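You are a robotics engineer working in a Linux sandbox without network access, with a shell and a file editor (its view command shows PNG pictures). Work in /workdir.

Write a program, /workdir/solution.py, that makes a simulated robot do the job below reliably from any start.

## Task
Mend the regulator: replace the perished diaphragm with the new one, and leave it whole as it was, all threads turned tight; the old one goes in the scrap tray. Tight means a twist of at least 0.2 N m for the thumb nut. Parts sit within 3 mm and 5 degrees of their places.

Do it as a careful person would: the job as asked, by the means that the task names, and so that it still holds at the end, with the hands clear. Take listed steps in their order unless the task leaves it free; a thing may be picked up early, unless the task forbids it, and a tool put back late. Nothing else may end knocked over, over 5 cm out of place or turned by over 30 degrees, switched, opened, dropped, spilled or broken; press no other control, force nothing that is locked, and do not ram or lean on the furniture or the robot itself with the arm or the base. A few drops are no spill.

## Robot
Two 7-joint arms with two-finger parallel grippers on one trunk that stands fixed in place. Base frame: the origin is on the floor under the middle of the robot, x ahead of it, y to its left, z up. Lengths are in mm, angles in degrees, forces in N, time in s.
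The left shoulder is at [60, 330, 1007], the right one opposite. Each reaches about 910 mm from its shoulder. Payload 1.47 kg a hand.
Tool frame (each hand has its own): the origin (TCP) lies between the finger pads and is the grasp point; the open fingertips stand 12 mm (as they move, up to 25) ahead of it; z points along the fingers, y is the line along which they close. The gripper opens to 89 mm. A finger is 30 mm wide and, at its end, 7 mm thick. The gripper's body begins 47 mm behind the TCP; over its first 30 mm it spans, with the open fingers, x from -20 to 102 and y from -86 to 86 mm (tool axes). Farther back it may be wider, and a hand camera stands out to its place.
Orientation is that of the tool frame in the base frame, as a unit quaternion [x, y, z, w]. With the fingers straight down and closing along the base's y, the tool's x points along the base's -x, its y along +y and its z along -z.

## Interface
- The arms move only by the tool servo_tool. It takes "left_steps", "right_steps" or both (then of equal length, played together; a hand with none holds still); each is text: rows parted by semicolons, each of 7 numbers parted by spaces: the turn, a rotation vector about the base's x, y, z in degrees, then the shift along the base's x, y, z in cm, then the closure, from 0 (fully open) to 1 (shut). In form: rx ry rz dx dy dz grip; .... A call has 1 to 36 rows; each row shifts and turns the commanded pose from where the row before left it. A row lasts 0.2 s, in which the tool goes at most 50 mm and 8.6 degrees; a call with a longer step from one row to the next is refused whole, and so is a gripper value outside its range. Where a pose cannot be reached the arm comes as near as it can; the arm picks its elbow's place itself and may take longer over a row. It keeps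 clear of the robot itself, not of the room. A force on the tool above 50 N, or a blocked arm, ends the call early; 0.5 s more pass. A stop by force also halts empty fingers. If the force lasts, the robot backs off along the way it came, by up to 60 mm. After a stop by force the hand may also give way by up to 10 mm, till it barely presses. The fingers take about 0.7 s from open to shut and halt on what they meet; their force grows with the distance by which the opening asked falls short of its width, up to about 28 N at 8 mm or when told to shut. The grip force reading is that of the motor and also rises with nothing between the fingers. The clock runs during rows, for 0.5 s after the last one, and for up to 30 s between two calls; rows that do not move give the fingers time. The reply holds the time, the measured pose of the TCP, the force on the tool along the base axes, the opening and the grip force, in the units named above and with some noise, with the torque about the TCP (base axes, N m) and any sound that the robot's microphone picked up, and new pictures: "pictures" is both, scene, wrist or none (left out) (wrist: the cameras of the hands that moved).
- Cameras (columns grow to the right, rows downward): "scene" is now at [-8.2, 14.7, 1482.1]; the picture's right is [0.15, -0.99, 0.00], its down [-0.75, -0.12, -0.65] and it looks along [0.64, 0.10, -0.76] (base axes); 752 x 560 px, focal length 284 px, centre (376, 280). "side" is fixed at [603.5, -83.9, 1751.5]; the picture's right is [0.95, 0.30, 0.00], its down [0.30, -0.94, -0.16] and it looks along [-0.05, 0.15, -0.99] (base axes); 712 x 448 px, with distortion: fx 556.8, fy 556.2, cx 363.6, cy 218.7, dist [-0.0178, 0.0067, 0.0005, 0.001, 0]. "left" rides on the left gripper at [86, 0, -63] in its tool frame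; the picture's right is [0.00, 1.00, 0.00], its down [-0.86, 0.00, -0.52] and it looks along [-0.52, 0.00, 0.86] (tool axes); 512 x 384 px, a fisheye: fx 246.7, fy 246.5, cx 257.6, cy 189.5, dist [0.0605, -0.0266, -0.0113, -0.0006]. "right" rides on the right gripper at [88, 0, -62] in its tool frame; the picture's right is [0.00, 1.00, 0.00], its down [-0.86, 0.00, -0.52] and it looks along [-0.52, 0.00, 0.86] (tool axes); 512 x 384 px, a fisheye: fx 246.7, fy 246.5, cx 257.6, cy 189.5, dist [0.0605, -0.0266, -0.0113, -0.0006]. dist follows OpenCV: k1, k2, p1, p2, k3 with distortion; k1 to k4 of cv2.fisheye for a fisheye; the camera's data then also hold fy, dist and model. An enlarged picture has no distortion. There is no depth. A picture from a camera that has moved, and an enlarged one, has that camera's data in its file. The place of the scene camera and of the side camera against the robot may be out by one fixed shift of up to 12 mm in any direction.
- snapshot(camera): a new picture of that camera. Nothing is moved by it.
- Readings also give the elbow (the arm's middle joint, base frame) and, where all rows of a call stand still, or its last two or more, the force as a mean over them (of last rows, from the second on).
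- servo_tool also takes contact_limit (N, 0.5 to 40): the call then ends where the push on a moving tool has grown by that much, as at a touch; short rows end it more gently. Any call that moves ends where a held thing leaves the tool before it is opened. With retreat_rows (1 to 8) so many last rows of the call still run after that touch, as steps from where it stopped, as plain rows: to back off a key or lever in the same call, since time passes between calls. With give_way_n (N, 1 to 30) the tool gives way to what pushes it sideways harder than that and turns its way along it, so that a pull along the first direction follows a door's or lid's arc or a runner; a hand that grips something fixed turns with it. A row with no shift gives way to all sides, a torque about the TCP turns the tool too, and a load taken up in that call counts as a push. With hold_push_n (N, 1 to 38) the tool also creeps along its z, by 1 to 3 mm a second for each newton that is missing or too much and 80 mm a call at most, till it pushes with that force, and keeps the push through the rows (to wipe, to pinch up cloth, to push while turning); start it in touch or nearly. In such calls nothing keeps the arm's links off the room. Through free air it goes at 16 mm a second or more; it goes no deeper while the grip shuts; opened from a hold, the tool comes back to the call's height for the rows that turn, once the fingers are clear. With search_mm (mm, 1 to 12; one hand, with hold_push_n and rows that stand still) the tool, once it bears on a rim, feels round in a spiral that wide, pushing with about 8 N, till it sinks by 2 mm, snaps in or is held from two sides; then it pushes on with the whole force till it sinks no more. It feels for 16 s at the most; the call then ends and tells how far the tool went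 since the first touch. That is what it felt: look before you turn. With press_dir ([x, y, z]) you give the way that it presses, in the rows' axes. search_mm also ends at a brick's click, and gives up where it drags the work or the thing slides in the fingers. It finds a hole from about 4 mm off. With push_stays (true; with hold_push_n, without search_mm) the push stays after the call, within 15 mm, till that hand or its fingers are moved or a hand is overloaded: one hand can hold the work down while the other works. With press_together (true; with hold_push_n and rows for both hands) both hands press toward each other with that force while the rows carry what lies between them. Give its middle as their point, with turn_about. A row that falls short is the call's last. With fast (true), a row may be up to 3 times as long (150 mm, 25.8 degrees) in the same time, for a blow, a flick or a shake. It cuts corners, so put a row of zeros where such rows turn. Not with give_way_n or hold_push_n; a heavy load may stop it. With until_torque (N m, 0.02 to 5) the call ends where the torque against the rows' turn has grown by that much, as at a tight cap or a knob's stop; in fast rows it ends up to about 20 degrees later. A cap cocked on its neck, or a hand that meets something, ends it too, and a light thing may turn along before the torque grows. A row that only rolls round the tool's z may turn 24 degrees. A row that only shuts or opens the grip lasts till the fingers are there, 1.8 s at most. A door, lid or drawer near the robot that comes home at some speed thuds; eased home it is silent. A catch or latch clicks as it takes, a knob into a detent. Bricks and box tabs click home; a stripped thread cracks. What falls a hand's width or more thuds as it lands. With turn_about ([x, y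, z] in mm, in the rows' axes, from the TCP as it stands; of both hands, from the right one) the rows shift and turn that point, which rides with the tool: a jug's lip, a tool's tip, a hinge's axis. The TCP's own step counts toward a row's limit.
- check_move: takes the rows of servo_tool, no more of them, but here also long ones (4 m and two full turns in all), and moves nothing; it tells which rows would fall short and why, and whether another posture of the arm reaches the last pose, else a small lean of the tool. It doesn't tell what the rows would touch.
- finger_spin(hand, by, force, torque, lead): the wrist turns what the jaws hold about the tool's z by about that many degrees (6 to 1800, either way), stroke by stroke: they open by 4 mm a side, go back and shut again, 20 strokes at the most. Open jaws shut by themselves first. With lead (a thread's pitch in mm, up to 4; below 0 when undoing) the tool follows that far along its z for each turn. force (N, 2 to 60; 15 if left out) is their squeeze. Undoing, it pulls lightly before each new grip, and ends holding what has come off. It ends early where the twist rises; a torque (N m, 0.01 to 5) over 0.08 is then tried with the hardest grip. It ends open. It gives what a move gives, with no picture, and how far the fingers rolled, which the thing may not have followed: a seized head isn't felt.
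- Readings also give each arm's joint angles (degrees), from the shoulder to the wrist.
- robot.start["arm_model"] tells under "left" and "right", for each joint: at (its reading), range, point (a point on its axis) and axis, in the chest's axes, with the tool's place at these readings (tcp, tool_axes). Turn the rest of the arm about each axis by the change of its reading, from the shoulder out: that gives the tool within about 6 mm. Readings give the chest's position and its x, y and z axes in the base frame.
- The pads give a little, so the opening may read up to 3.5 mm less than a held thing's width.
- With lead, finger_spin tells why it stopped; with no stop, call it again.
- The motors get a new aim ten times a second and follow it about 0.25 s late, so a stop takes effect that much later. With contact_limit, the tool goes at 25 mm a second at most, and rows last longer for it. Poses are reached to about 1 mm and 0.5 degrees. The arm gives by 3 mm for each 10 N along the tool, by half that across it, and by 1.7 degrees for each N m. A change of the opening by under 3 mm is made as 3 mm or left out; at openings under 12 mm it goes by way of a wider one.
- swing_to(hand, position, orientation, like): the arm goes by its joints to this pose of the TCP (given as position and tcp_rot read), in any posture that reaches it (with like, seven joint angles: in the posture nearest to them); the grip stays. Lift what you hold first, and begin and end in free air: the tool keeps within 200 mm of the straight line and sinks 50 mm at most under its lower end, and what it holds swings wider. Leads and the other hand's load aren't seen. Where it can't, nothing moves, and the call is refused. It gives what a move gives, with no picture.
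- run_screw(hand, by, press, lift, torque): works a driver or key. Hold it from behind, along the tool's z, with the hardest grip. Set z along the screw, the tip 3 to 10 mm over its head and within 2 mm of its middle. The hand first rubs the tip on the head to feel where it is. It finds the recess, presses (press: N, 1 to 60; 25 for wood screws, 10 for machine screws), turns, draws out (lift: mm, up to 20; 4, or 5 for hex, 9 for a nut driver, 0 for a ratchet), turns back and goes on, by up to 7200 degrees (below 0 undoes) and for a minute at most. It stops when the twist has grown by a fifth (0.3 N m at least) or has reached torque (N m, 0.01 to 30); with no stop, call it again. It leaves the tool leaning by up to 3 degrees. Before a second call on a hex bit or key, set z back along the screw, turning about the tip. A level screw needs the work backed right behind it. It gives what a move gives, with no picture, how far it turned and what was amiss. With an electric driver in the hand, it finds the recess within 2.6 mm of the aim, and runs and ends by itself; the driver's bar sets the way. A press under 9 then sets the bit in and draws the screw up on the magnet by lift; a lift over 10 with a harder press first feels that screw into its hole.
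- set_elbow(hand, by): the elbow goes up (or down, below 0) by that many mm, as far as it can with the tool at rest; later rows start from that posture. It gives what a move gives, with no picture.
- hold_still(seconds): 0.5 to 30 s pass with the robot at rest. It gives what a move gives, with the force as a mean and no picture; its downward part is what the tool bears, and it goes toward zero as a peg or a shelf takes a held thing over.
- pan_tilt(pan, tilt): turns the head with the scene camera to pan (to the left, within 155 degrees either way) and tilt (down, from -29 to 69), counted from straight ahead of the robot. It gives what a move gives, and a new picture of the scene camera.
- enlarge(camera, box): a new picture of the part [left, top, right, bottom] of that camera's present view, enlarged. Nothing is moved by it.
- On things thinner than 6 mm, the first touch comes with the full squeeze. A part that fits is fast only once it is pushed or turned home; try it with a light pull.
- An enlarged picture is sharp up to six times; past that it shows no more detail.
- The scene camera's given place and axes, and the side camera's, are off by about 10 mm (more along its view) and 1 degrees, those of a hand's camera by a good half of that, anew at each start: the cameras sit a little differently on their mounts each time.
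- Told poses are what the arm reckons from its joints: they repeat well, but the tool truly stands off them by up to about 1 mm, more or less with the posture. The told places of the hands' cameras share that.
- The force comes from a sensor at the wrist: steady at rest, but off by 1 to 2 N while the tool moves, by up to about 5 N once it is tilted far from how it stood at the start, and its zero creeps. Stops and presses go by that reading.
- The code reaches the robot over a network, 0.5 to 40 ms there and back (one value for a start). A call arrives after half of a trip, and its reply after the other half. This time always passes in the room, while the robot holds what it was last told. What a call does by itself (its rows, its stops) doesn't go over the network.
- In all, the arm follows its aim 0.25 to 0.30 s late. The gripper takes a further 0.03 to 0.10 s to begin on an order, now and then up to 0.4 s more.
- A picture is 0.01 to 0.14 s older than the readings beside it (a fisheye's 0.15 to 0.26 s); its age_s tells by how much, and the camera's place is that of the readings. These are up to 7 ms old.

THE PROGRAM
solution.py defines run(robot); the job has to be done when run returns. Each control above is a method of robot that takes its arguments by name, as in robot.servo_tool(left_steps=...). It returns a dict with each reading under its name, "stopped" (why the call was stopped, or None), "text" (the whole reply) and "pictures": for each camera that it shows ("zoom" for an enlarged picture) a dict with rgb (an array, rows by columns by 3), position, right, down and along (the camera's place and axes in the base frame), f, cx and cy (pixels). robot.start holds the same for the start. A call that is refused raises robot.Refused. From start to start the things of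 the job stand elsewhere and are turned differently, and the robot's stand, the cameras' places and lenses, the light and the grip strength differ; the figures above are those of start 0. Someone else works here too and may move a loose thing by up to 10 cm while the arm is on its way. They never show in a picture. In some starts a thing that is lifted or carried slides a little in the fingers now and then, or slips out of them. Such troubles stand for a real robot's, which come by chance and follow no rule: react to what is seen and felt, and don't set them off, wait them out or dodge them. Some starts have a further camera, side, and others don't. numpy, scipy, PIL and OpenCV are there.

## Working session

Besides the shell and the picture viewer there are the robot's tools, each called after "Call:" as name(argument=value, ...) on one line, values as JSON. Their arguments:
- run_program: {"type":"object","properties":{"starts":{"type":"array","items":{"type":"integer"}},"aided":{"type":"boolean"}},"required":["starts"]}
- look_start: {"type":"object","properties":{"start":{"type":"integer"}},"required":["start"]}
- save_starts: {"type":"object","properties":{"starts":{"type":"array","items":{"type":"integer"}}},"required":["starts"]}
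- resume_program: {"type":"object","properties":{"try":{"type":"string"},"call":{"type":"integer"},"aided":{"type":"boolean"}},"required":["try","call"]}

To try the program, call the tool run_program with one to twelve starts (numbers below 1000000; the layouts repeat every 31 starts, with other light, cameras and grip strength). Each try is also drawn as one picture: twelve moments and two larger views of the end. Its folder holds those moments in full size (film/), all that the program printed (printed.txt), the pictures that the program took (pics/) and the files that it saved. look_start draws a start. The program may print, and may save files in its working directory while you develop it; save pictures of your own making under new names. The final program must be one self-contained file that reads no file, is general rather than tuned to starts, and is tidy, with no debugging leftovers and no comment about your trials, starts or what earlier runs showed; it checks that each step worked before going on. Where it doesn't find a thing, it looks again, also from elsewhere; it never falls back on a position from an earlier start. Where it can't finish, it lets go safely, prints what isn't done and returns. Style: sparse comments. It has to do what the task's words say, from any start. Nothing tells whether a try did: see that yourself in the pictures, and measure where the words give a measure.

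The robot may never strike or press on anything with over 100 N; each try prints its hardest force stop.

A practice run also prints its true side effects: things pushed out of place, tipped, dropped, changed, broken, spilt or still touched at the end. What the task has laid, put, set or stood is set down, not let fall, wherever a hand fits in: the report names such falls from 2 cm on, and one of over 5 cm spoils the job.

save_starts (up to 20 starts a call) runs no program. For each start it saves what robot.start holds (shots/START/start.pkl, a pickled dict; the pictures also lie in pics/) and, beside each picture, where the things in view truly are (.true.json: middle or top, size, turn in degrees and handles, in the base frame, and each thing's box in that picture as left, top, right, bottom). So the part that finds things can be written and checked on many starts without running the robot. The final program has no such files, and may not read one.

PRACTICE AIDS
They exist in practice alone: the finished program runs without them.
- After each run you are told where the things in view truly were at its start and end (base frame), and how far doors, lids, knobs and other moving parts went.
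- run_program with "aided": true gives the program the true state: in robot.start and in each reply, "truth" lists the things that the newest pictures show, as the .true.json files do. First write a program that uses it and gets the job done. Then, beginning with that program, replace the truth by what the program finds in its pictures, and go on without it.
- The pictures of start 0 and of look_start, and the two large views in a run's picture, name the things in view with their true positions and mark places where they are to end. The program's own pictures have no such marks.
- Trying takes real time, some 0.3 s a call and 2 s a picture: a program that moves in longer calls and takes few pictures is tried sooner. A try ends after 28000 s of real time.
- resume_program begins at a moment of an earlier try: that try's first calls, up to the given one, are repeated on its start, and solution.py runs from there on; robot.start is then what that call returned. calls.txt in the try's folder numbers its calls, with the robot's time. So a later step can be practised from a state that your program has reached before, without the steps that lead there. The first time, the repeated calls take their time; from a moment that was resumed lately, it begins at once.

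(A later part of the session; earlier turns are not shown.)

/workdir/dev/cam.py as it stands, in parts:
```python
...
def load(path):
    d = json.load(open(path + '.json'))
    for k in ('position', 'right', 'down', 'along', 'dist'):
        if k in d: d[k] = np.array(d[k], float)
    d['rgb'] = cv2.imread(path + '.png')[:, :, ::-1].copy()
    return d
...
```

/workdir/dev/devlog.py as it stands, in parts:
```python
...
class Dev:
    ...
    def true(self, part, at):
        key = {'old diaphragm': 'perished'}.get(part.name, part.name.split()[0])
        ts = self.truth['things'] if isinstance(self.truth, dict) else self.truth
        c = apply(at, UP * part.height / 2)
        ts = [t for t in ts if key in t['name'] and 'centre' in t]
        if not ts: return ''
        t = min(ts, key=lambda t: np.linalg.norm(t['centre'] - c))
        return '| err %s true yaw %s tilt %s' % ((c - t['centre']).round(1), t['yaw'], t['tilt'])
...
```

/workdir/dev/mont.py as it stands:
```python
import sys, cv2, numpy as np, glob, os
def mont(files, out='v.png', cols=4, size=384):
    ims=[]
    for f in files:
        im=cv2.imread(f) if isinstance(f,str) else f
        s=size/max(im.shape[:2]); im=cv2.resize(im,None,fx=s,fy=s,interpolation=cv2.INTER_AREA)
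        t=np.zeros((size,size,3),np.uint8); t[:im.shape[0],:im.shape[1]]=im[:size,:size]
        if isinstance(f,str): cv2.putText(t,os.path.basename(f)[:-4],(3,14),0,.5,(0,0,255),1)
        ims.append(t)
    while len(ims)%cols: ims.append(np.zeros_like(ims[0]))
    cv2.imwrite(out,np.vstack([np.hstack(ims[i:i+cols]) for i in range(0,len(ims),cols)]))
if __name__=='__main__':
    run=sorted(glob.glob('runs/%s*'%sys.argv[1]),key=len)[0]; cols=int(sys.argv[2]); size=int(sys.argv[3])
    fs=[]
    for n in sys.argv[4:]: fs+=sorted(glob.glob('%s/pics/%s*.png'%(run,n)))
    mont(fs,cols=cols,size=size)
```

```bash
cd /workdir && cut -c1-900 runs/017_start2/printed.txt | head -32; python3 - <<'EOF'
import pickle,numpy as np,json,glob
for s in range(16):
    st=pickle.load(open(f'shots/{s}/start.pkl','rb'))
    T={}
    for f in glob.glob(f'/workdir/shots/{s}/pics/*.true.json'):
        for t in json.load(open(f))['things']: T[t['name']]=t
    c=T.get('regulator cover',{}).get('centre'); n=T.get('new diaphragm',{}).get('centre')
    print(s,c,n, n and round(min(np.hypot(n[0]-60,n[1]-y) for y in (330,-330))),st['left_position'],st['left_joint angles'][:3],st['left_elbow'][1],st['right_position'],st['right_joint angles'][:3],[(t['centre'],t['yaw']) for k,t in T.items() if 'leaflet' in k])
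EOF
```

```text
r swing t3 [ 600. -150.  920.] y-75 [ 13  21   6  98  -3  61 -85] [ 209 -290 1262]
ist_torque: [0.02, -0.02, 0.0]
right_width: 88.8
right_finger_force: 0.1
right_joint angles: [12.9, 21.1, 6.5, 97.5, -2.6, 61.3, -84.7]
right_elbow: [209.0, -290.2, 1262.0]
chest position: [-0.0, 0.0, 1007.0]
chest axes: [[1.0, 0.0, 0.0], [0.0, 1.0, 0.0], [0.0, 0.0, 1.0]]
head pan, tilt: [0.4, 35.8]
r move t4 [654. -50. 870.] y-90 [ 22  43   5  71  -4  66 -63] [ 279 -237 1186]
r move t6 [655. -50. 870.] y-135 [ 27  43  -2  72   2  66 -21] [ 273 -225 1187]
r move t10 [655. -50. 870.] y-45 [  16   44   15   72  -11   66 -104] [ 286 -253 1184]
r move t12 [540.  -1. 870.] y-90 [ 26  27  10  97  -6  56 -52] [ 217 -243 1244]
r move t14 [ 539. -100.  870.] y-60 [ 13  18  13 111  -5  52 -91] [ 194 -286 1269]
r move t16 [ 549. -100.  930.] y-30 [   9   16   18  104   -5   61 -121] [ 184 -293 1275]
r move t17 [ 656. -150.  871.] y-15 [   7   36   13   84   -9   61 -143] [ 269 -293 1216]
r move t22 [ 601. -100.  870.] y-180 [ 35  28 -14  96   8  57  18] [ 219 -235 1240]
r move t26 [ 601. -150.  921.] y-75 [ 17  21   2  97  -1  62 -86] [ 208 -284 1261]
{'stopped': None, 'text': 'right hand would fall short: row 1, 2, 3 (row 1: the arm is stretched; short by 12.0 mm and 3.0 degrees; no clear posture reaches the last pose from here)', 'right hand would fall short': 'row 1, 2, 3 (row 1: the arm is stretched; short by 12.0 mm and 3.0 degrees; no clear posture reaches the last pose from here)', 'truth': [{'name': 'new diaphragm', 'centre': [744.0, -109.0, 751.0], 'size': [51.0, 51.0, 22.0], 'yaw': -40.0, 'tilt': 0, 'foot_top_z': [740.0, 762.0]}, {'name': 'regulator cover', 'centre': [655.0, -120.0, 814.0], 'size': [114.0, 64.0, 28.0], 'yaw': -90.0, 'tilt': 0, 'foot_top_z': [800.0, 828.0]},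 {'name': 'thumb nut', 'centre': [655.0, -76.0, 816.0], 'size': [26.0, 25.0, 16.0], 'yaw': -90.0, 'tilt': 0, 'foot_top_z': [808.0, 824.0]}, {'name': 'thumb nut', 'centre': [655.0, -164.0, 816.0], 'size': [26.0, 25.0, 16.0], 'yaw': -90.0, 'tilt': 0, 'foot_t
{'stopped': None, 'text': 'every row is in reach', 'every row is in reach': '', 'truth': [{'name': 'new diaphragm', 'centre': [744.0, -109.0, 751.0], 'size': [51.0, 51.0, 22.0], 'yaw': -40.0, 'tilt': 0, 'foot_top_z': [740.0, 762.0]}, {'name': 'regulator cover', 'centre': [655.0, -120.0, 814.0], 'size': [114.0, 64.0, 28.0], 'yaw': -90.0, 'tilt': 0, 'foot_top_z': [800.0, 828.0]}, {'name': 'thumb nut', 'centre': [655.0, -76.0, 816.0], 'size': [26.0, 25.0, 16.0], 'yaw': -90.0, 'tilt': 0, 'foot_top_z': [808.0, 824.0]}, {'name': 'thumb nut', 'centre': [655.0, -164.0, 816.0], 'size': [26.0, 25.0, 16.0], 'yaw': -90.0, 'tilt': 0, 'foot_top_z': [808.0, 824.0]}, {'name': 'scrap', 'top': [655.0, 150.0, 744.0], 'size': [104.0, 124.0], 'yaw': -90.0}, {'name': 'scrap tray', 'centre': [655.0, 150.0, 754.0], 'size': [110.0, 130.0, 28.0], 'yaw': -90.0, 'tilt': 0, 'foot_top_z': [740.0, 768.0]}, {'name': 'm
0 ['every row is in reach', 'every row is in reach', 'right hand would fall short: row 2, 3 (row 2: the arm is stretched; sh', 'right hand would fall short: row 2, 3 (row 2: the arm is stretched; sh', 'right hand would fall short: row 2, 3 (row 2: the arm is stretched; sh']
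45 ['every row is in reach', 'every row is in reach', 'every row is in reach', 'every row is in reach', 'every row is in reach']
90 ['every row is in reach', 'every row is in reach', 'every row is in reach', 'every row is in reach', 'every row is in reach']
135 ['every row is in reach', 'every row is in reach', 'every row is in reach', 'every row is in reach', 'every row is in reach']
180 ['every row is in reach', 'every row is in reach', 'every row is in reach', 'every row is in reach', 'every row is in reach']
225 ['every row is in reach', 'every row is in reach', 'every row is in reach', 'every row is in reach', 'every row is in reach']
270 ['every row is in reach', 'every row is in reach', 'every row is in reach', 'every row is in reach', 'right hand would fall short: row 2 (row 2: the arm would meet the othe']
r rest t29 [ 448. -212. 1080.] y0 [  99  -39  -59  111  -32   92 -134] [ 131 -483 1252]
l swing t31 [600. 150. 920.] y75 [ 13  22   7  97  -3  62 -85] [ 211  290 1261]
l move t33 [655.  50. 870.] y90 [ 22  43   6  71  -4  66 -63] [ 279  238 1186]
l move t35 [656.  50. 870.] y135 [ 27  43  -2  71   2  66 -20] [ 274  225 1185]
l move t38 [655.  50. 870.] y45 [  16   44   15   72  -11   66 -104] [ 286  253 1185]
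0 [655.0, -20.0, 814.0] [608.0, -197.0, 751.0] 564 [354.4, 165.0, 1109.6] [61.0, -29.7, -22.9] 429.9 [342.6, -189.1, 1118.3] [67.1, -35.6, -26.8] []
1 [705.0, 80.0, 814.0] [617.0, -86.0, 751.0] 608 [448.0, 292.5, 1016.0] [54.1, -23.7, -41.6] 417.1 [373.8, -114.8, 1081.2] [55.4, -19.9, -17.2] []
2 [655.0, -120.0, 814.0] [744.0, -109.0, 751.0] 719 [435.7, 156.1, 1047.6] [40.1, -13.1, -13.6] 350.0 [448.0, -212.7, 1080.2] [100.9, -40.8, -58.9] []
3 [655.0, 30.0, 814.0] [626.0, -127.0, 751.0] 601 [356.6, 162.8, 1095.8] [61.1, -29.4, -23.3] 429.1 [380.9, -94.0, 1062.5] [45.6, -15.9, -8.1] []
4 [655.0, -20.0, 814.0] [608.0, -302.0, 751.0] 549 [441.4, 138.7, 1024.9] [40.3, -10.2, -12.6] 339.8 [362.2, -148.2, 1084.2] [59.1, -26.5, -21.6] []
5 [655.0, -70.0, 814.0] [593.0, -282.0, 751.0] 535 [429.8, 171.2, 1052.2] [39.6, -15.5, -14.3] 359.2 [421.4, -191.4, 1057.5] [81.8, -29.9, -47.8] []
6 [655.0, 30.0, 814.0] [532.0, 21.0, 751.0] 564 [339.8, 195.0, 1115.6] [60.6, -35.4, -23.1] 454.0 [372.8, -120.2, 1110.0] [58.6, -20.5, -19.7] []
7 [655.0, -20.0, 814.0] [683.0, -165.0, 751.0] 644 [358.6, 156.8, 1097.6] [61.0, -28.3, -23.0] 423.8 [418.8, -196.9, 1085.4] [81.1, -29.9, -46.0] []
8 [655.0, -20.0, 814.0] [658.0, -162.0, 751.0] 621 [423.8, 185.5, 1027.5] [38.9, -17.5, -15.1] 366.1 [414.4, -205.2, 1082.7] [79.9, -31.8, -45.2] []
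9 [655.0, -120.0, 814.0] [641.0, -302.0, 751.0] 582 [381.1, 89.5, 1100.7] [49.4, -14.9, -10.6] 356.0 [432.0, -287.4, 1031.6] [64.9, -32.1, -46.5] []
10 [655.0, -20.0, 814.0] [748.0, -90.0, 751.0] 729 [358.5, 157.2, 1091.2] [61.4, -28.7, -23.5] 425.9 [367.7, -135.9, 1109.9] [57.7, -23.2, -19.7] []
11 [655.0, -20.0, 814.0] [646.0, -216.0, 751.0] 597 [426.2, 178.8, 1062.4] [39.2, -16.6, -14.4] 362.0 [408.5, -217.2, 1030.9] [78.9, -35.7, -47.3] []
12 [655.0, -20.0, 814.0] [659.0, -186.0, 751.0] 616 [440.3, 142.5, 1031.9] [40.3, -10.9, -12.9] 342.1 [370.3, -127.6, 1091.4] [59.8, -22.5, -21.1] []
13 [655.0, -70.0, 814.0] [641.0, -281.0, 751.0] 583 [363.0, 147.5, 1106.2] [60.4, -25.9, -22.1] 412.9 [445.0, -241.9, 1084.4] [96.3, -43.1, -56.6] []
14 [655.0, -20.0, 814.0] [727.0, -198.0, 751.0] 680 [367.2, 135.1, 1096.9] [61.1, -24.1, -22.3] 406.1 [415.4, -206.0, 1041.6] [80.1, -33.0, -47.6] []
15 [655.0, -70.0, 814.0] [601.0, -419.0, 751.0] 548 [433.2, 162.9, 1057.9] [39.9, -14.1, -13.9] 353.9 [404.8, -223.8, 1060.6] [77.5, -36.3, -44.6] []
```

```bash
cd /workdir && python3 dev/mont.py 016_start6 4 480 098_zoom 110_zoom 130_zoom 100_zoom 034_zoom 031_zoom 055_left 096_left; ls runs/016_start6/pics | grep png | head -40 | tr '\n' ' '; grep 'stroke' runs/016_start14/log.txt | cut -c1-150 | sed -n '1,75p'
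```

```text
000_left.png 000_right.png 000_scene.png 000_side.png 001_scene.png 002_zoom.png 004_zoom.png 007_zoom.png 009_zoom.png 012_zoom.png 014_zoom.png 022_zoom.png 025_zoom.png 027_zoom.png 030_zoom.png 032_zoom.png 035_scene.png 036_zoom.png 038_zoom.png 039_left.png 041_zoom.png 044_zoom.png 049_scene.png 050_zoom.png 052_zoom.png 053_left.png 055_zoom.png 058_scene.png 059_zoom.png 061_zoom.png 062_left.png 064_zoom.png 067_left.png 069_zoom.png 073_zoom.png 119_zoom.png 120_left.png 122_zoom.png 124_zoom.png 127_zoom.png    79 #52     stroke 0 0.2 [655.   23.2 835.4] y135.1 t0.3 w24.8 f[4.3, -2.6, -6.6] tq[-0.13, -0.05, -0.03]
   83 #53     stroke 1 0.4 [654.2  24.  835.8] y135.0 t0.4 w25.9 f[-1.3, -2.6, -7.0] tq[0.0, -0.08, -0.02]
   88 #54     stroke 2 0.1 [654.6  23.6 835.8] y135.1 t0.4 w24.8 f[3.9, -3.3, -5.5] tq[-0.02, -0.08, -0.03]
   92 #55     stroke 3 0.7 [654.1  24.  836.6] y135.1 t0.0 w25.9 f[-2.0, -1.6, -5.2] tq[-0.01, -0.04, -0.02]
   96 #56     stroke 4 0.9 [654.3  23.8 837.1] y135.1 t0.2 w24.8 f[2.3, -2.8, -3.8] tq[-0.06, -0.1, 0.0]
  100 #57     stroke 5 0.7 [654.1  24.1 837.1] y135.0 t0.2 w25.9 f[-2.9, -0.5, -7.1] tq[0.04, -0.08, 0.0]
  105 #58     stroke 6 1.0 [654.1  24.2 837.7] y135.1 t0.4 w24.8 f[-2.8, -0.1, -7.0] tq[-0.02, -0.12, 0.01]
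  109 #59     stroke 7 1.7 [653.7  24.1 838.6] y134.8 t0.3 w25.9 f[-2.7, -0.9, -6.0] tq[0.11, -0.03, 0.0]
  114 #60     stroke 8 1.7 [653.8  24.1 838.9] y135.2 t0.1 w24.8 f[-3.4, 0.4, -5.9] tq[0.01, -0.16, 0.0]
  118 #61     stroke 9 1.4 [654.   23.8 838.8] y135.0 t0.3 w25.9 f[0.6, -3.1, -5.0] tq[0.0, -0.2, -0.03]
  122 #62     stroke 10 1.7 [654.   24.  839.4] y135.1 t0.3 w24.8 f[-3.3, 0.1, -6.7] tq[-0.02, -0.14, 0.0]
  126 #63     stroke 11 2.2 [654.1  24.3 840.1] y135.0 t0.2 w25.9 f[-3.3, 0.2, -4.3] tq[0.0, -0.09, -0.02]
  130 #64     stroke 12 2.2 [654.2  24.2 840.4] y135.1 t0.1 w24.8 f[-3.2, -0.1, -5.2] tq[0.0, -0.14, -0.01]
  134 #65     stroke 13 2.5 [653.9  24.3 840.9] y135.0 t0.1 w25.9 f[-3.1, -0.2, -4.5] tq[0.04, -0.06, 0.02]
  139 #66     stroke 14 2.4 [654.2  24.  841.1] y135.1 t0.4 w24.8 f[-0.6, -3.3, -3.5] tq[0.03, -0.22, -0.03]
  143 #67     stroke 15 3.2 [654.2  23.8 842.1] y135.3 t0.4 w25.9 f[2.0, -3.6, -4.4] tq[0.0, -0.14, -0.04]
  148 #69     stroke 16 0.4 [655.3  22.9 839.6] y135.1 t0.5 w24.8 f[6.8, -4.1, -5.5] tq[-0.06, -0.18, -0.03]
  152 #70     stroke 17 0.5 [654.7  23.4 839.9] y135.4 t0.3 w25.9 f[2.3, -2.0, -4.1] tq[0.0, -0.24, -0.04]
  156 #71     stroke 18 0.7 [654.6  23.4 840.4] y135.3 t0.4 w24.8 f[3.0, -2.1, -4.9] tq[-0.01, -0.18, -0.04]
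  160 #72     stroke 19 0.9 [654.8  23.3 840.8] y135.4 t0.6 w25.9 f[6.7, -4.5, -6.1] tq[0.01, -0.18, -0.03]
  164 #73     stroke 20 0.9 [654.5  23.5 841.1] y135.2 t0.4 w24.8 f[3.5, -1.9, -5.1] tq[-0.04, -0.15, -0.02]
  168 #74     stroke 21 1.9 [654.6  23.3 842.3] y135.5 t0.3 w25.9 f[5.1, -2.5, -5.1] tq[-0.01, -0.17, -0.02]
  172 #75     stroke 22 1.4 [654.5  23.3 842.1] y135.5 t0.4 w24.8 f[3.2, -2.4, -4.9] tq[0.02, -0.21, -0.03]
  176 #76     stroke 23 2.0 [654.5  23.3 842.9] y135.0 t0.6 w25.9 f[5.2, -2.0, -4.5] tq[-0.03, -0.09, -0.02]
  180 #77     stroke 24 5.2 [654.5  24.1 846.4] y135.5 t0.3 w24.8 f[-0.8, -0.4, -0.4] tq[0.06, -0.1, -0.02]
  211 #94     stroke 0 -0.1 [657.5 -67.4 835.1] y-44.9 t0.3 w24.8 f[8.6, 2.1, -7.9] tq[0.06, -0.22, -0.04]
  215 #95     stroke 1 0.5 [657.5 -67.4 835.9] y-45.2 t0.3 w25.9 f[9.1, 2.8, -8.2] tq[-0.03, -0.24, -0.04]
  219 #96     stroke 2 0.6 [657.1 -67.  836.3] y-45.2 t0.5 w24.8 f[9.5, 2.2, -8.6] tq[0.01, -0.2, -0.03]
  223 #97     stroke 3 0.5 [657.2 -67.  836.4] y-45.2 t0.5 w25.9 f[9.3, 2.1, -8.2] tq[0.04, -0.2, -0.03]
  227 #98     stroke 4 0.9 [657.4 -67.4 837.1] y-45.0 t0.3 w24.8 f[9.9, 3.0, -8.4] tq[-0.08, -0.13, -0.04]
  231 #99     stroke 5 1.1 [657.  -66.9 837.5] y-44.9 t0.2 w25.9 f[8.5, 2.1, -8.3] tq[0.07, -0.25, -0.04]
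  236 #100     stroke 6 1.2 [657.3 -67.2 837.9] y-45.0 t0.3 w25.2 f[10.0, 2.6, -8.1] tq[0.02, -0.14, -0.03]
  240 #101     stroke 7 1.1 [657.5 -67.4 838. ] y-45.0 t0.1 w25.9 f[9.3, 3.1, -8.0] tq[-0.11, -0.12, -0.03]
  244 #102     stroke 8 1.2 [656.8 -66.8 838.4] y-45.0 t0.3 w25.2 f[7.1, 2.7, -6.7] tq[-0.03, -0.01, -0.03]
  248 #103     stroke 9 1.6 [657.2 -67.1 839. ] y-45.0 t0.5 w25.9 f[10.0, 2.5, -8.6] tq[-0.05, 0.01, -0.04]
  252 #104     stroke 10 1.7 [657.1 -67.  839.4] y-44.9 t0.3 w24.8 f[7.8, 1.9, -8.3] tq[0.0, -0.24, -0.04]
  256 #105     stroke 11 2.0 [657.  -67.  839.9] y-44.9 t0.3 w25.9 f[9.0, 2.0, -8.4] tq[0.04, -0.23, -0.03]
  260 #106     stroke 12 2.1 [657.  -67.1 840.3] y-45.0 t0.5 w24.8 f[10.4, 3.4, -8.2] tq[-0.09, -0.01, -0.02]
  264 #107     stroke 13 2.5 [657.1 -67.4 840.9] y-44.9 t0.3 w25.9 f[9.5, 2.4, -7.9] tq[0.03, -0.21, -0.03]
  268 #108     stroke 14 3.0 [657.  -67.2 841.7] y-44.9 t0.4 w24.8 f[7.8, 1.4, -6.2] tq[0.07, -0.18, -0.04]
  273 #110     stroke 15 0.3 [656.2 -65.9 839.2] y-44.7 t0.0 w25.9 f[0.3, 2.8, -6.0] tq[0.01, 0.04, -0.02]
  277 #111     stroke 16 0.5 [656.4 -66.1 839.7] y-44.5 t0.3 w24.8 f[-0.4, 2.4, -7.1] tq[0.06, 0.03, -0.03]
  282 #112     stroke 17 0.3 [656.3 -66.  839.7] y-44.7 t0.3 w25.9 f[-1.0, 2.7, -6.7] tq[0.09, -0.04, -0.02]
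  286 #113     stroke 18 0.9 [656.4 -66.5 840.6] y-44.6 t0.3 w24.8 f[-0.5, 3.0, -7.2] tq[0.07, -0.02, -0.02]
  291 #114     stroke 19 1.1 [656.1 -66.2 841. ] y-44.6 t0.5 w25.9 f[-1.0, 3.0, -7.3] tq[0.04, -0.06, -0.02]
  295 #115     stroke 20 1.2 [656.  -66.2 841.4] y-44.7 t0.3 w24.8 f[-0.7, 3.2, -6.3] tq[0.04, -0.01, -0.02]
  300 #116     stroke 21 1.0 [656.2 -66.3 841.4] y-44.8 t0.3 w25.9 f[-0.3, 3.3, -6.9] tq[0.04, -0.02, -0.03]
  305 #117     stroke 22 1.2 [656.  -66.1 841.9] y-44.7 t0.3 w24.8 f[-1.4, 2.6, -6.5] tq[0.07, -0.04, -0.02]
  309 #118     stroke 23 1.4 [656.3 -66.1 842.3] y-44.6 t0.2 w25.9 f[-0.1, 3.0, -6.6] tq[0.02, 0.02, -0.01]
  314 #119     stroke 24 5.1 [656.6 -67.5 846.3] y-44.9 t0.4 w24.8 f[0.2, 0.1, -0.8] tq[-0.01, 0.03, 0.0]
  459 #211     stroke 1 [655.1  23.6 840.4] y44.3 t0.0 w25.9 f[-2.9, 0.6, 3.9] tq[0.08, 0.01, -0.01]
  464 #212     stroke 2 [654.8  23.4 840.4] y44.5 t0.3 w24.8 f[-1.8, -1.5, 4.0] tq[0.08, 0.03, 0.02]
  468 #213     stroke 3 [655.2  23.7 839.9] y44.3 t0.3 w25.9 f[-2.6, 0.5, 4.8] tq[0.07, -0.01, 0.02]
  473 #214     stroke 4 [655.2  24.  839.8] y44.5 t0.3 w24.8 f[3.6, -2.1, 0.2] tq[0.12, -0.03, 0.01]
  478 #215     stroke 5 [655.   23.9 839.6] y44.8 t0.1 w25.9 f[2.8, -2.0, -0.1] tq[0.12, -0.02, 0.03]
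  482 #216     stroke 6 [655.1  23.9 839.3] y44.5 t0.3 w24.8 f[-0.1, -0.6, 0.0] tq[0.02, -0.04, -0.02]
  486 #217     stroke 7 [655.1  23.4 839. ] y44.8 t0.2 w25.9 f[-0.8, -0.1, -0.4] tq[0.0, -0.11, -0.03]
  490 #218     stroke 8 [654.9  23.3 839.5] y44.4 t0.5 w24.8 f[-0.3, -2.7, 1.2] tq[0.0, -0.06, 0.0]
  494 #219     stroke 9 [655.   23.3 839.1] y44.7 t0.3 w25.9 f[-0.4, -0.8, 0.1] tq[0.04, -0.08, 0.01]
  498 #220     stroke 10 [655.1  23.9 838.1] y44.6 t0.2 w24.8 f[-0.4, -0.7, 0.2] tq[0.07, -0.1, -0.04]
  502 #221     stroke 11 [655.5  24.3 838.5] y44.7 t0.1 w25.9 f[2.9, -2.0, 0.1] tq[0.1, -0.07, 0.04]
  507 #222     stroke 12 [655.   23.8 838.3] y44.5 t0.2 w24.8 f[-0.2, -0.6, -0.1] tq[0.02, -0.06, -0.02]
  511 #223     stroke 13 [655.1  23.8 838.1] y44.6 t0.3 w25.9 f[-0.4, -0.8, -0.1] tq[0.1, -0.12, -0.02]
  515 #224     stroke 14 [655.1  23.8 837.6] y44.9 t0.3 w24.8 f[-0.1, -0.3, 0.3] tq[-0.01, -0.08, -0.03]
  519 #225     stroke 15 [654.9  23.7 837.9] y44.3 t0.4 w25.9 f[-0.3, -2.9, 1.5] tq[0.06, -0.07, 0.02]
  523 #226     stroke 16 [655.4  24.2 837.6] y44.6 t0.3 w24.8 f[2.5, -1.7, 0.4] tq[0.08, -0.1, 0.0]
  527 #227     stroke 17 [655.2  24.  837.4] y44.6 t0.1 w25.9 f[-0.6, -0.3, 1.9] tq[0.06, -0.07, -0.03]
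  531 #228     stroke 18 [654.9  23.5 837.8] y44.4 t0.3 w24.8 f[0.5, -2.7, 1.2] tq[0.0, -0.04, 0.01]
  536 #229     stroke 19 [655.3  23.7 836.3] y44.7 t0.2 w25.9 f[2.9, -2.2, 0.4] tq[0.13, -0.05, 0.03]
  540 #230     stroke 20 [655.4  23.7 836.4] y44.8 t0.3 w24.8 f[0.0, -0.9, 0.1] tq[0.07, -0.11, -0.02]
  544 #231     stroke 21 [655.2  23.7 836. ] y44.8 t0.3 w25.9 f[-0.3, -0.9, -0.1] tq[0.07, -0.11, -0.04]
  548 #232     stroke 22 [655.3  23.7 836.4] y44.5 t0.3 w24.8 f[2.3, -1.6, 0.5] tq[0.08, -0.06, 0.02]
  552 #233     stroke 23 [655.4  23.9 835.9] y44.5 t0.1 w25.9 f[2.7, -1.9, 0.1] tq[0.05, -0.05, 0.05]
  590 #255     stroke 1 [656.2 -65.5 840.5] y-134.8 t0.6 w25.5 f[3.0, 2.6, 1.1] tq[0.03, 0.05, 0.02]
  595 #256     stroke 2 [656.  -65.6 840.6] y-135.1 t0.3 w24.8 f[3.2, 2.3, 1.6] tq[0.12, 0.09, 0.0]
```

View /workdir/v.png

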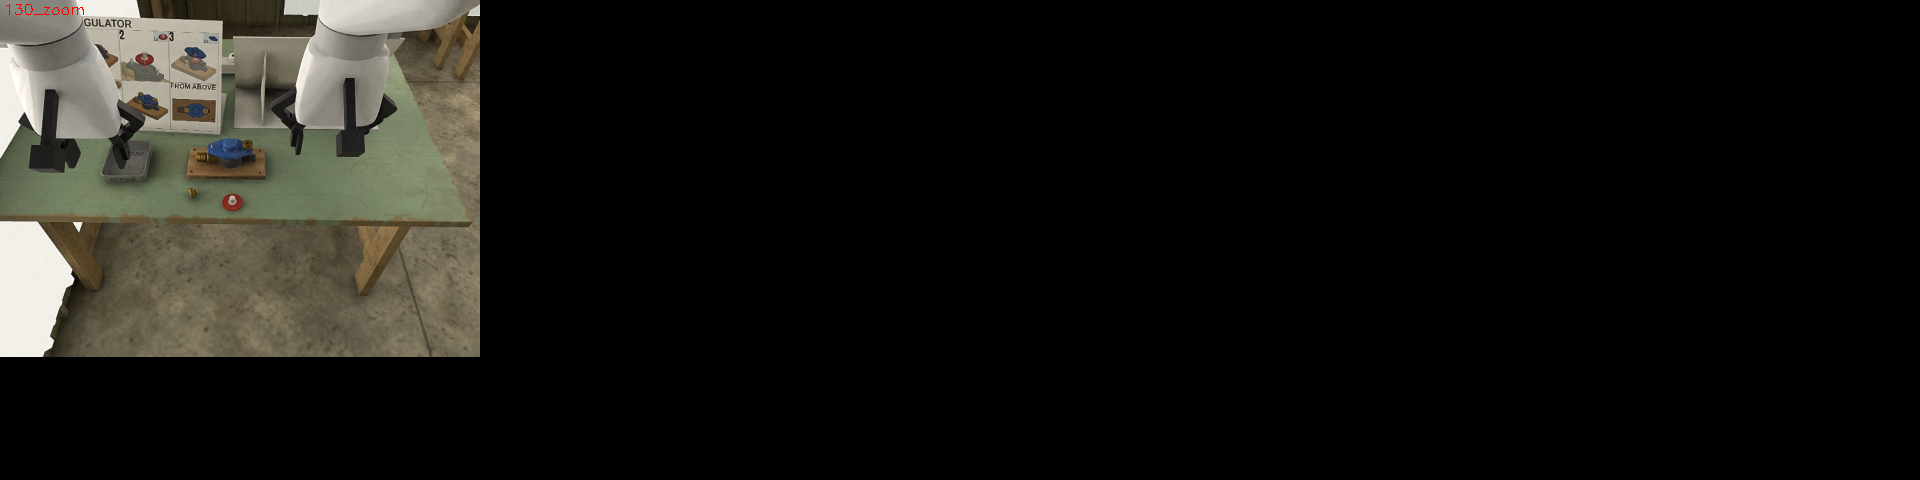

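```bash
cd /workdir && ls && cat build.sh && wc -l src/* dev/* && cat src/a_geom.py src/b_shapes.py
```

```text
__pycache__
build.sh
dev
pics
runs
sheet.png
shots
solution.py
src
src_v1
start0
v.png
v1.png
v2.png
#!/bin/bash
# build.sh dev|final
cd /workdir
if [ "$1" = final ]; then cat src/*.py | grep -v '#D$' > solution.py
else (cat src/[a-d]_*.py dev/devlog.py src/e_*.py; [ -n "$2" ] && cat "$2") > solution.py; fi
python3 -m py_compile solution.py && wc -l solution.py
    88 src/a_geom.py
   116 src/b_shapes.py
   209 src/c_vision.py
   136 src/d_arm.py
   561 src/e_job.py
   102 dev/base.py
    26 dev/cam.py
    69 dev/devlog.py
    22 dev/e1.py
    23 dev/e10.py
    14 dev/e11.py
    37 dev/e12.py
    17 dev/e2.py
    20 dev/e3.py
    33 dev/e4.py
    38 dev/e5.py
    71 dev/e6.py
    45 dev/e7.py
    22 dev/e8.py
    17 dev/e9.py
     1 dev/fix0.npy
     9 dev/lay.py
     0 dev/m14.pkl
    16 dev/mont.py
     1 dev/mount0.npy
    11 dev/o1.py
    21 dev/o10.py
    30 dev/o11.py
    19 dev/o12.py
     7 dev/o13.py
    34 dev/o2.py
    32 dev/o3.py
    12 dev/o4.py
    17 dev/o5.py
    16 dev/o6.py
    34 dev/o7.py
    29 dev/o8.py
    12 dev/o9.py
    23 dev/off.py
    16 dev/tools_sheet.py
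  2006 total
"""Replaces the diaphragm of the water regulator."""
import math
from functools import cached_property

import cv2
import numpy as np
from scipy.optimize import least_squares
from scipy.spatial.transform import Rotation

UP = np.array([0., 0., 1.])


class Trouble(Exception):
    """A step did not go as it should."""


# Poses are 4 x 4 matrices in mm; angles are in degrees.

def pose(at=(0, 0, 0), turn=(0, 0, 0)):
    m = np.eye(4)
    m[:3, :3] = Rotation.from_rotvec(np.array(turn, float), degrees=True).as_matrix()
    m[:3, 3] = at
    return m


def flat(at, yaw=0.):
    return pose(at, (0, 0, yaw))


def hand_pose(at, yaw):
    """Fingers down; at yaw 0 the hand camera is on the robot's side."""
    return flat(at, yaw) @ pose(turn=(0, 180, 0))


def place_of(m):
    return m[:3, 3].copy()


def shifted(m, by):
    return pose(by) @ m


def turned(m, turn, about=None):
    about = place_of(m) if about is None else np.asarray(about)
    return pose(about, turn) @ pose(-about) @ m


def apply(m, points):
    return np.asarray(points, float) @ m[:3, :3].T + m[:3, 3]


def inverse(m):
    return np.linalg.inv(m)


def turn_between(a, b):
    return Rotation.from_matrix(b[:3, :3] @ a[:3, :3].T).as_rotvec(degrees=True)


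def wrap(angle, period=360):
    return (angle + period / 2) % period - period / 2


def yaw_of(m):
    return math.degrees(math.atan2(m[1, 0], m[0, 0]))


def hand_yaw(m):
    return math.degrees(math.atan2(-m[0, 1], m[1, 1]))


def tilt_of(m):
    return math.degrees(math.acos(np.clip(m[2, 2], -1, 1)))


def heading(yaw):
    return np.array([math.cos(math.radians(yaw)), math.sin(math.radians(yaw)), 0.])


def apart(a, b):
    return float(np.linalg.norm(np.asarray(a)[:2] - np.asarray(b)[:2]))


def leaning(m):
    """The least turn that brings the vertical onto the pose's z axis."""
    axis = np.cross(UP, m[:3, 2])
    return axis / (np.linalg.norm(axis) + 1e-9) * tilt_of(m)


class Shape:
    """Convex prisms that hide what is behind them, and the rims that show as edges."""

    def __init__(self):
        self.points, self.tangents, self.solids = np.zeros((0, 3)), np.zeros((0, 3)), []

    def _rims(self, points, tangents, heights):
        for z in heights:
            self.points = np.vstack([self.points, np.c_[points, np.full(len(points), z)]])
            self.tangents = np.vstack([self.tangents, np.c_[tangents, np.zeros(len(points))]])

    def _solid(self, normals, offsets, low, high):
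        planes = np.c_[normals, np.zeros(len(normals)), offsets]
        self.solids.append(np.vstack([planes, [0, 0, 1, high], [0, 0, -1, -low]]))

    def ring(self, radius, *heights, x=0.):
        a = np.linspace(0, 2 * np.pi, int(24 + 2 * radius), endpoint=False)
        out = np.c_[np.cos(a), np.sin(a)]
        self._rims(out * radius + [x, 0], out[:, ::-1] * [-1, 1], heights)
        return self

    def cylinder(self, radius, low, high, x=0.):
        a = np.linspace(0, 2 * np.pi, 24, endpoint=False)
        self._solid(np.c_[np.cos(a), np.sin(a)], radius + x * np.cos(a), low, high)
        return self

    def outline(self, corners, *heights, skip=4.):
        corners = np.array(corners, float)
        for a, b in zip(corners, np.roll(corners, -1, 0)):
            length = np.linalg.norm(b - a)
            steps = np.linspace(skip, length - skip, int(length / 2.5))[:, None]
            along = (b - a) / length
            self._rims(a + steps * along, np.tile(along, (len(steps), 1)), heights)
        return self

    def prism(self, corners, low, high):
        corners = np.array(corners, float)
        normals = (np.roll(corners, -1, 0) - corners)[:, ::-1] * [1, -1]
        normals /= np.linalg.norm(normals, axis=1)[:, None]
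        self._solid(normals, (normals * corners).sum(1), low, high)
        return self

    def add(self, other, at):
        self.points = np.vstack([self.points, apply(at, other.points)])
        self.tangents = np.vstack([self.tangents, other.tangents @ at[:3, :3].T])
        for planes in other.solids:
            normals = planes[:, :3] @ at[:3, :3].T
            self.solids.append(np.c_[normals, planes[:, 3] + normals @ at[:3, 3]])
        return self

    def narrowed(self, factor):
        shape, scale = Shape(), np.array([1, factor, 1])
        shape.points, shape.tangents = self.points * scale, self.tangents * scale
        shape.solids = [planes / [*scale, 1] for planes in self.solids]
        return shape

    def hides(self, eye, points):
        hidden = np.zeros(len(points), bool)
        for planes in self.solids:
            inside = planes[:, 3] - 0.25 - points @ planes[:, :3].T
            rate = (eye - points) @ planes[:, :3].T + 1e-9
            t = inside / rate
            enter = np.where(rate < 0, t, 0).max(1)
            leave = np.where(rate > 0, t, 1).min(1)
            hidden |= enter < leave
        return hidden


def box(x0, x1, y0, y1):
    return [(x1, y0), (x1, y1), (x0, y1), (x0, y0)]


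# The parts, each with its foot at z = 0. The seat is the face on which the cover rests.
SEAT_HEIGHT = 60.
RECESS_DEPTH = 5.
STUD_X = 44.
STUD_TOP = 17.8
PITCH = 1.
FLANGE = 8.
TRAY_FLOOR = 4.
OCTAGON = [(57, -11.3), (57, 11.3), (16.2, 32), (-16.2, 32), (-57, 11.3), (-57, -11.3), (-16.2, -32), (16.2, -32)]
NUT = Shape().ring(12.25, 16).ring(3.25, 16).cylinder(13, 6, 16).cylinder(8, 0, 6)
COVER = (Shape().outline(OCTAGON, 0, FLANGE).prism(OCTAGON, 0, FLANGE)
         .ring(3.5, FLANGE, x=STUD_X).ring(3.5, FLANGE, x=-STUD_X)
         .ring(17, 24).cylinder(17, FLANGE, 24).ring(14, 28).cylinder(14, 24, 28))
DIAPHRAGM = (Shape().ring(25.5, 1, 4.4).ring(21.9, 4.9).cylinder(25.5, 1, 2.5)
             .ring(10.1, 5.7).cylinder(10, 0, 5.7).ring(5.5, 22).cylinder(6, 0, 21))
TRAY = Shape().outline(box(-65, 65, -55, 55), 28, skip=12).outline(box(-62, 62, -52, 52), 28, skip=12)
WHOLE = Shape().add(COVER, pose()).add(NUT, pose((STUD_X, 0, FLANGE))).add(NUT, pose((-STUD_X, 0, FLANGE)))


def tip_ahead(width):
    return float(np.interp(width, [0, 12, 26, 40, 60, 89], [24.2, 25, 24.9, 24, 20.9, 12]))


def hand_boxes(width):
    """The hand as boxes (x0, x1, y0, y1, z0, z1) in the tool frame."""
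    tip, half = tip_ahead(width), width / 2
    boxes = [(-30, 30, -55, 55, -150, -38), (60, 104, -18, 18, -120, -47)]
    for thick, z0, z1 in ((8, tip - 14, tip), (15, tip - 34, tip - 14), (32, tip - 48, tip - 34), (52, -65, tip - 48)):
        boxes += [(-16, 16, half - 0.7, half + thick, z0, z1), (-16, 16, -half - thick, 0.7 - half, z0, z1)]
    return boxes


def hand_shape(width):
    shape = Shape()
    for x0, x1, y0, y1, z0, z1 in hand_boxes(width)[2:]:
        shape.prism(box(x0, x1, y0, y1), z0, z1 + 1)
    return shape


def hand_points(width):
    return np.array([(x, y, z1) for x0, x1, y0, y1, _, z1 in hand_boxes(width)
                     for x in np.linspace(x0, x1, 2 + int((x1 - x0) / 15))
                     for y in np.linspace(y0, y1, 2 + int((y1 - y0) / 15))])
```

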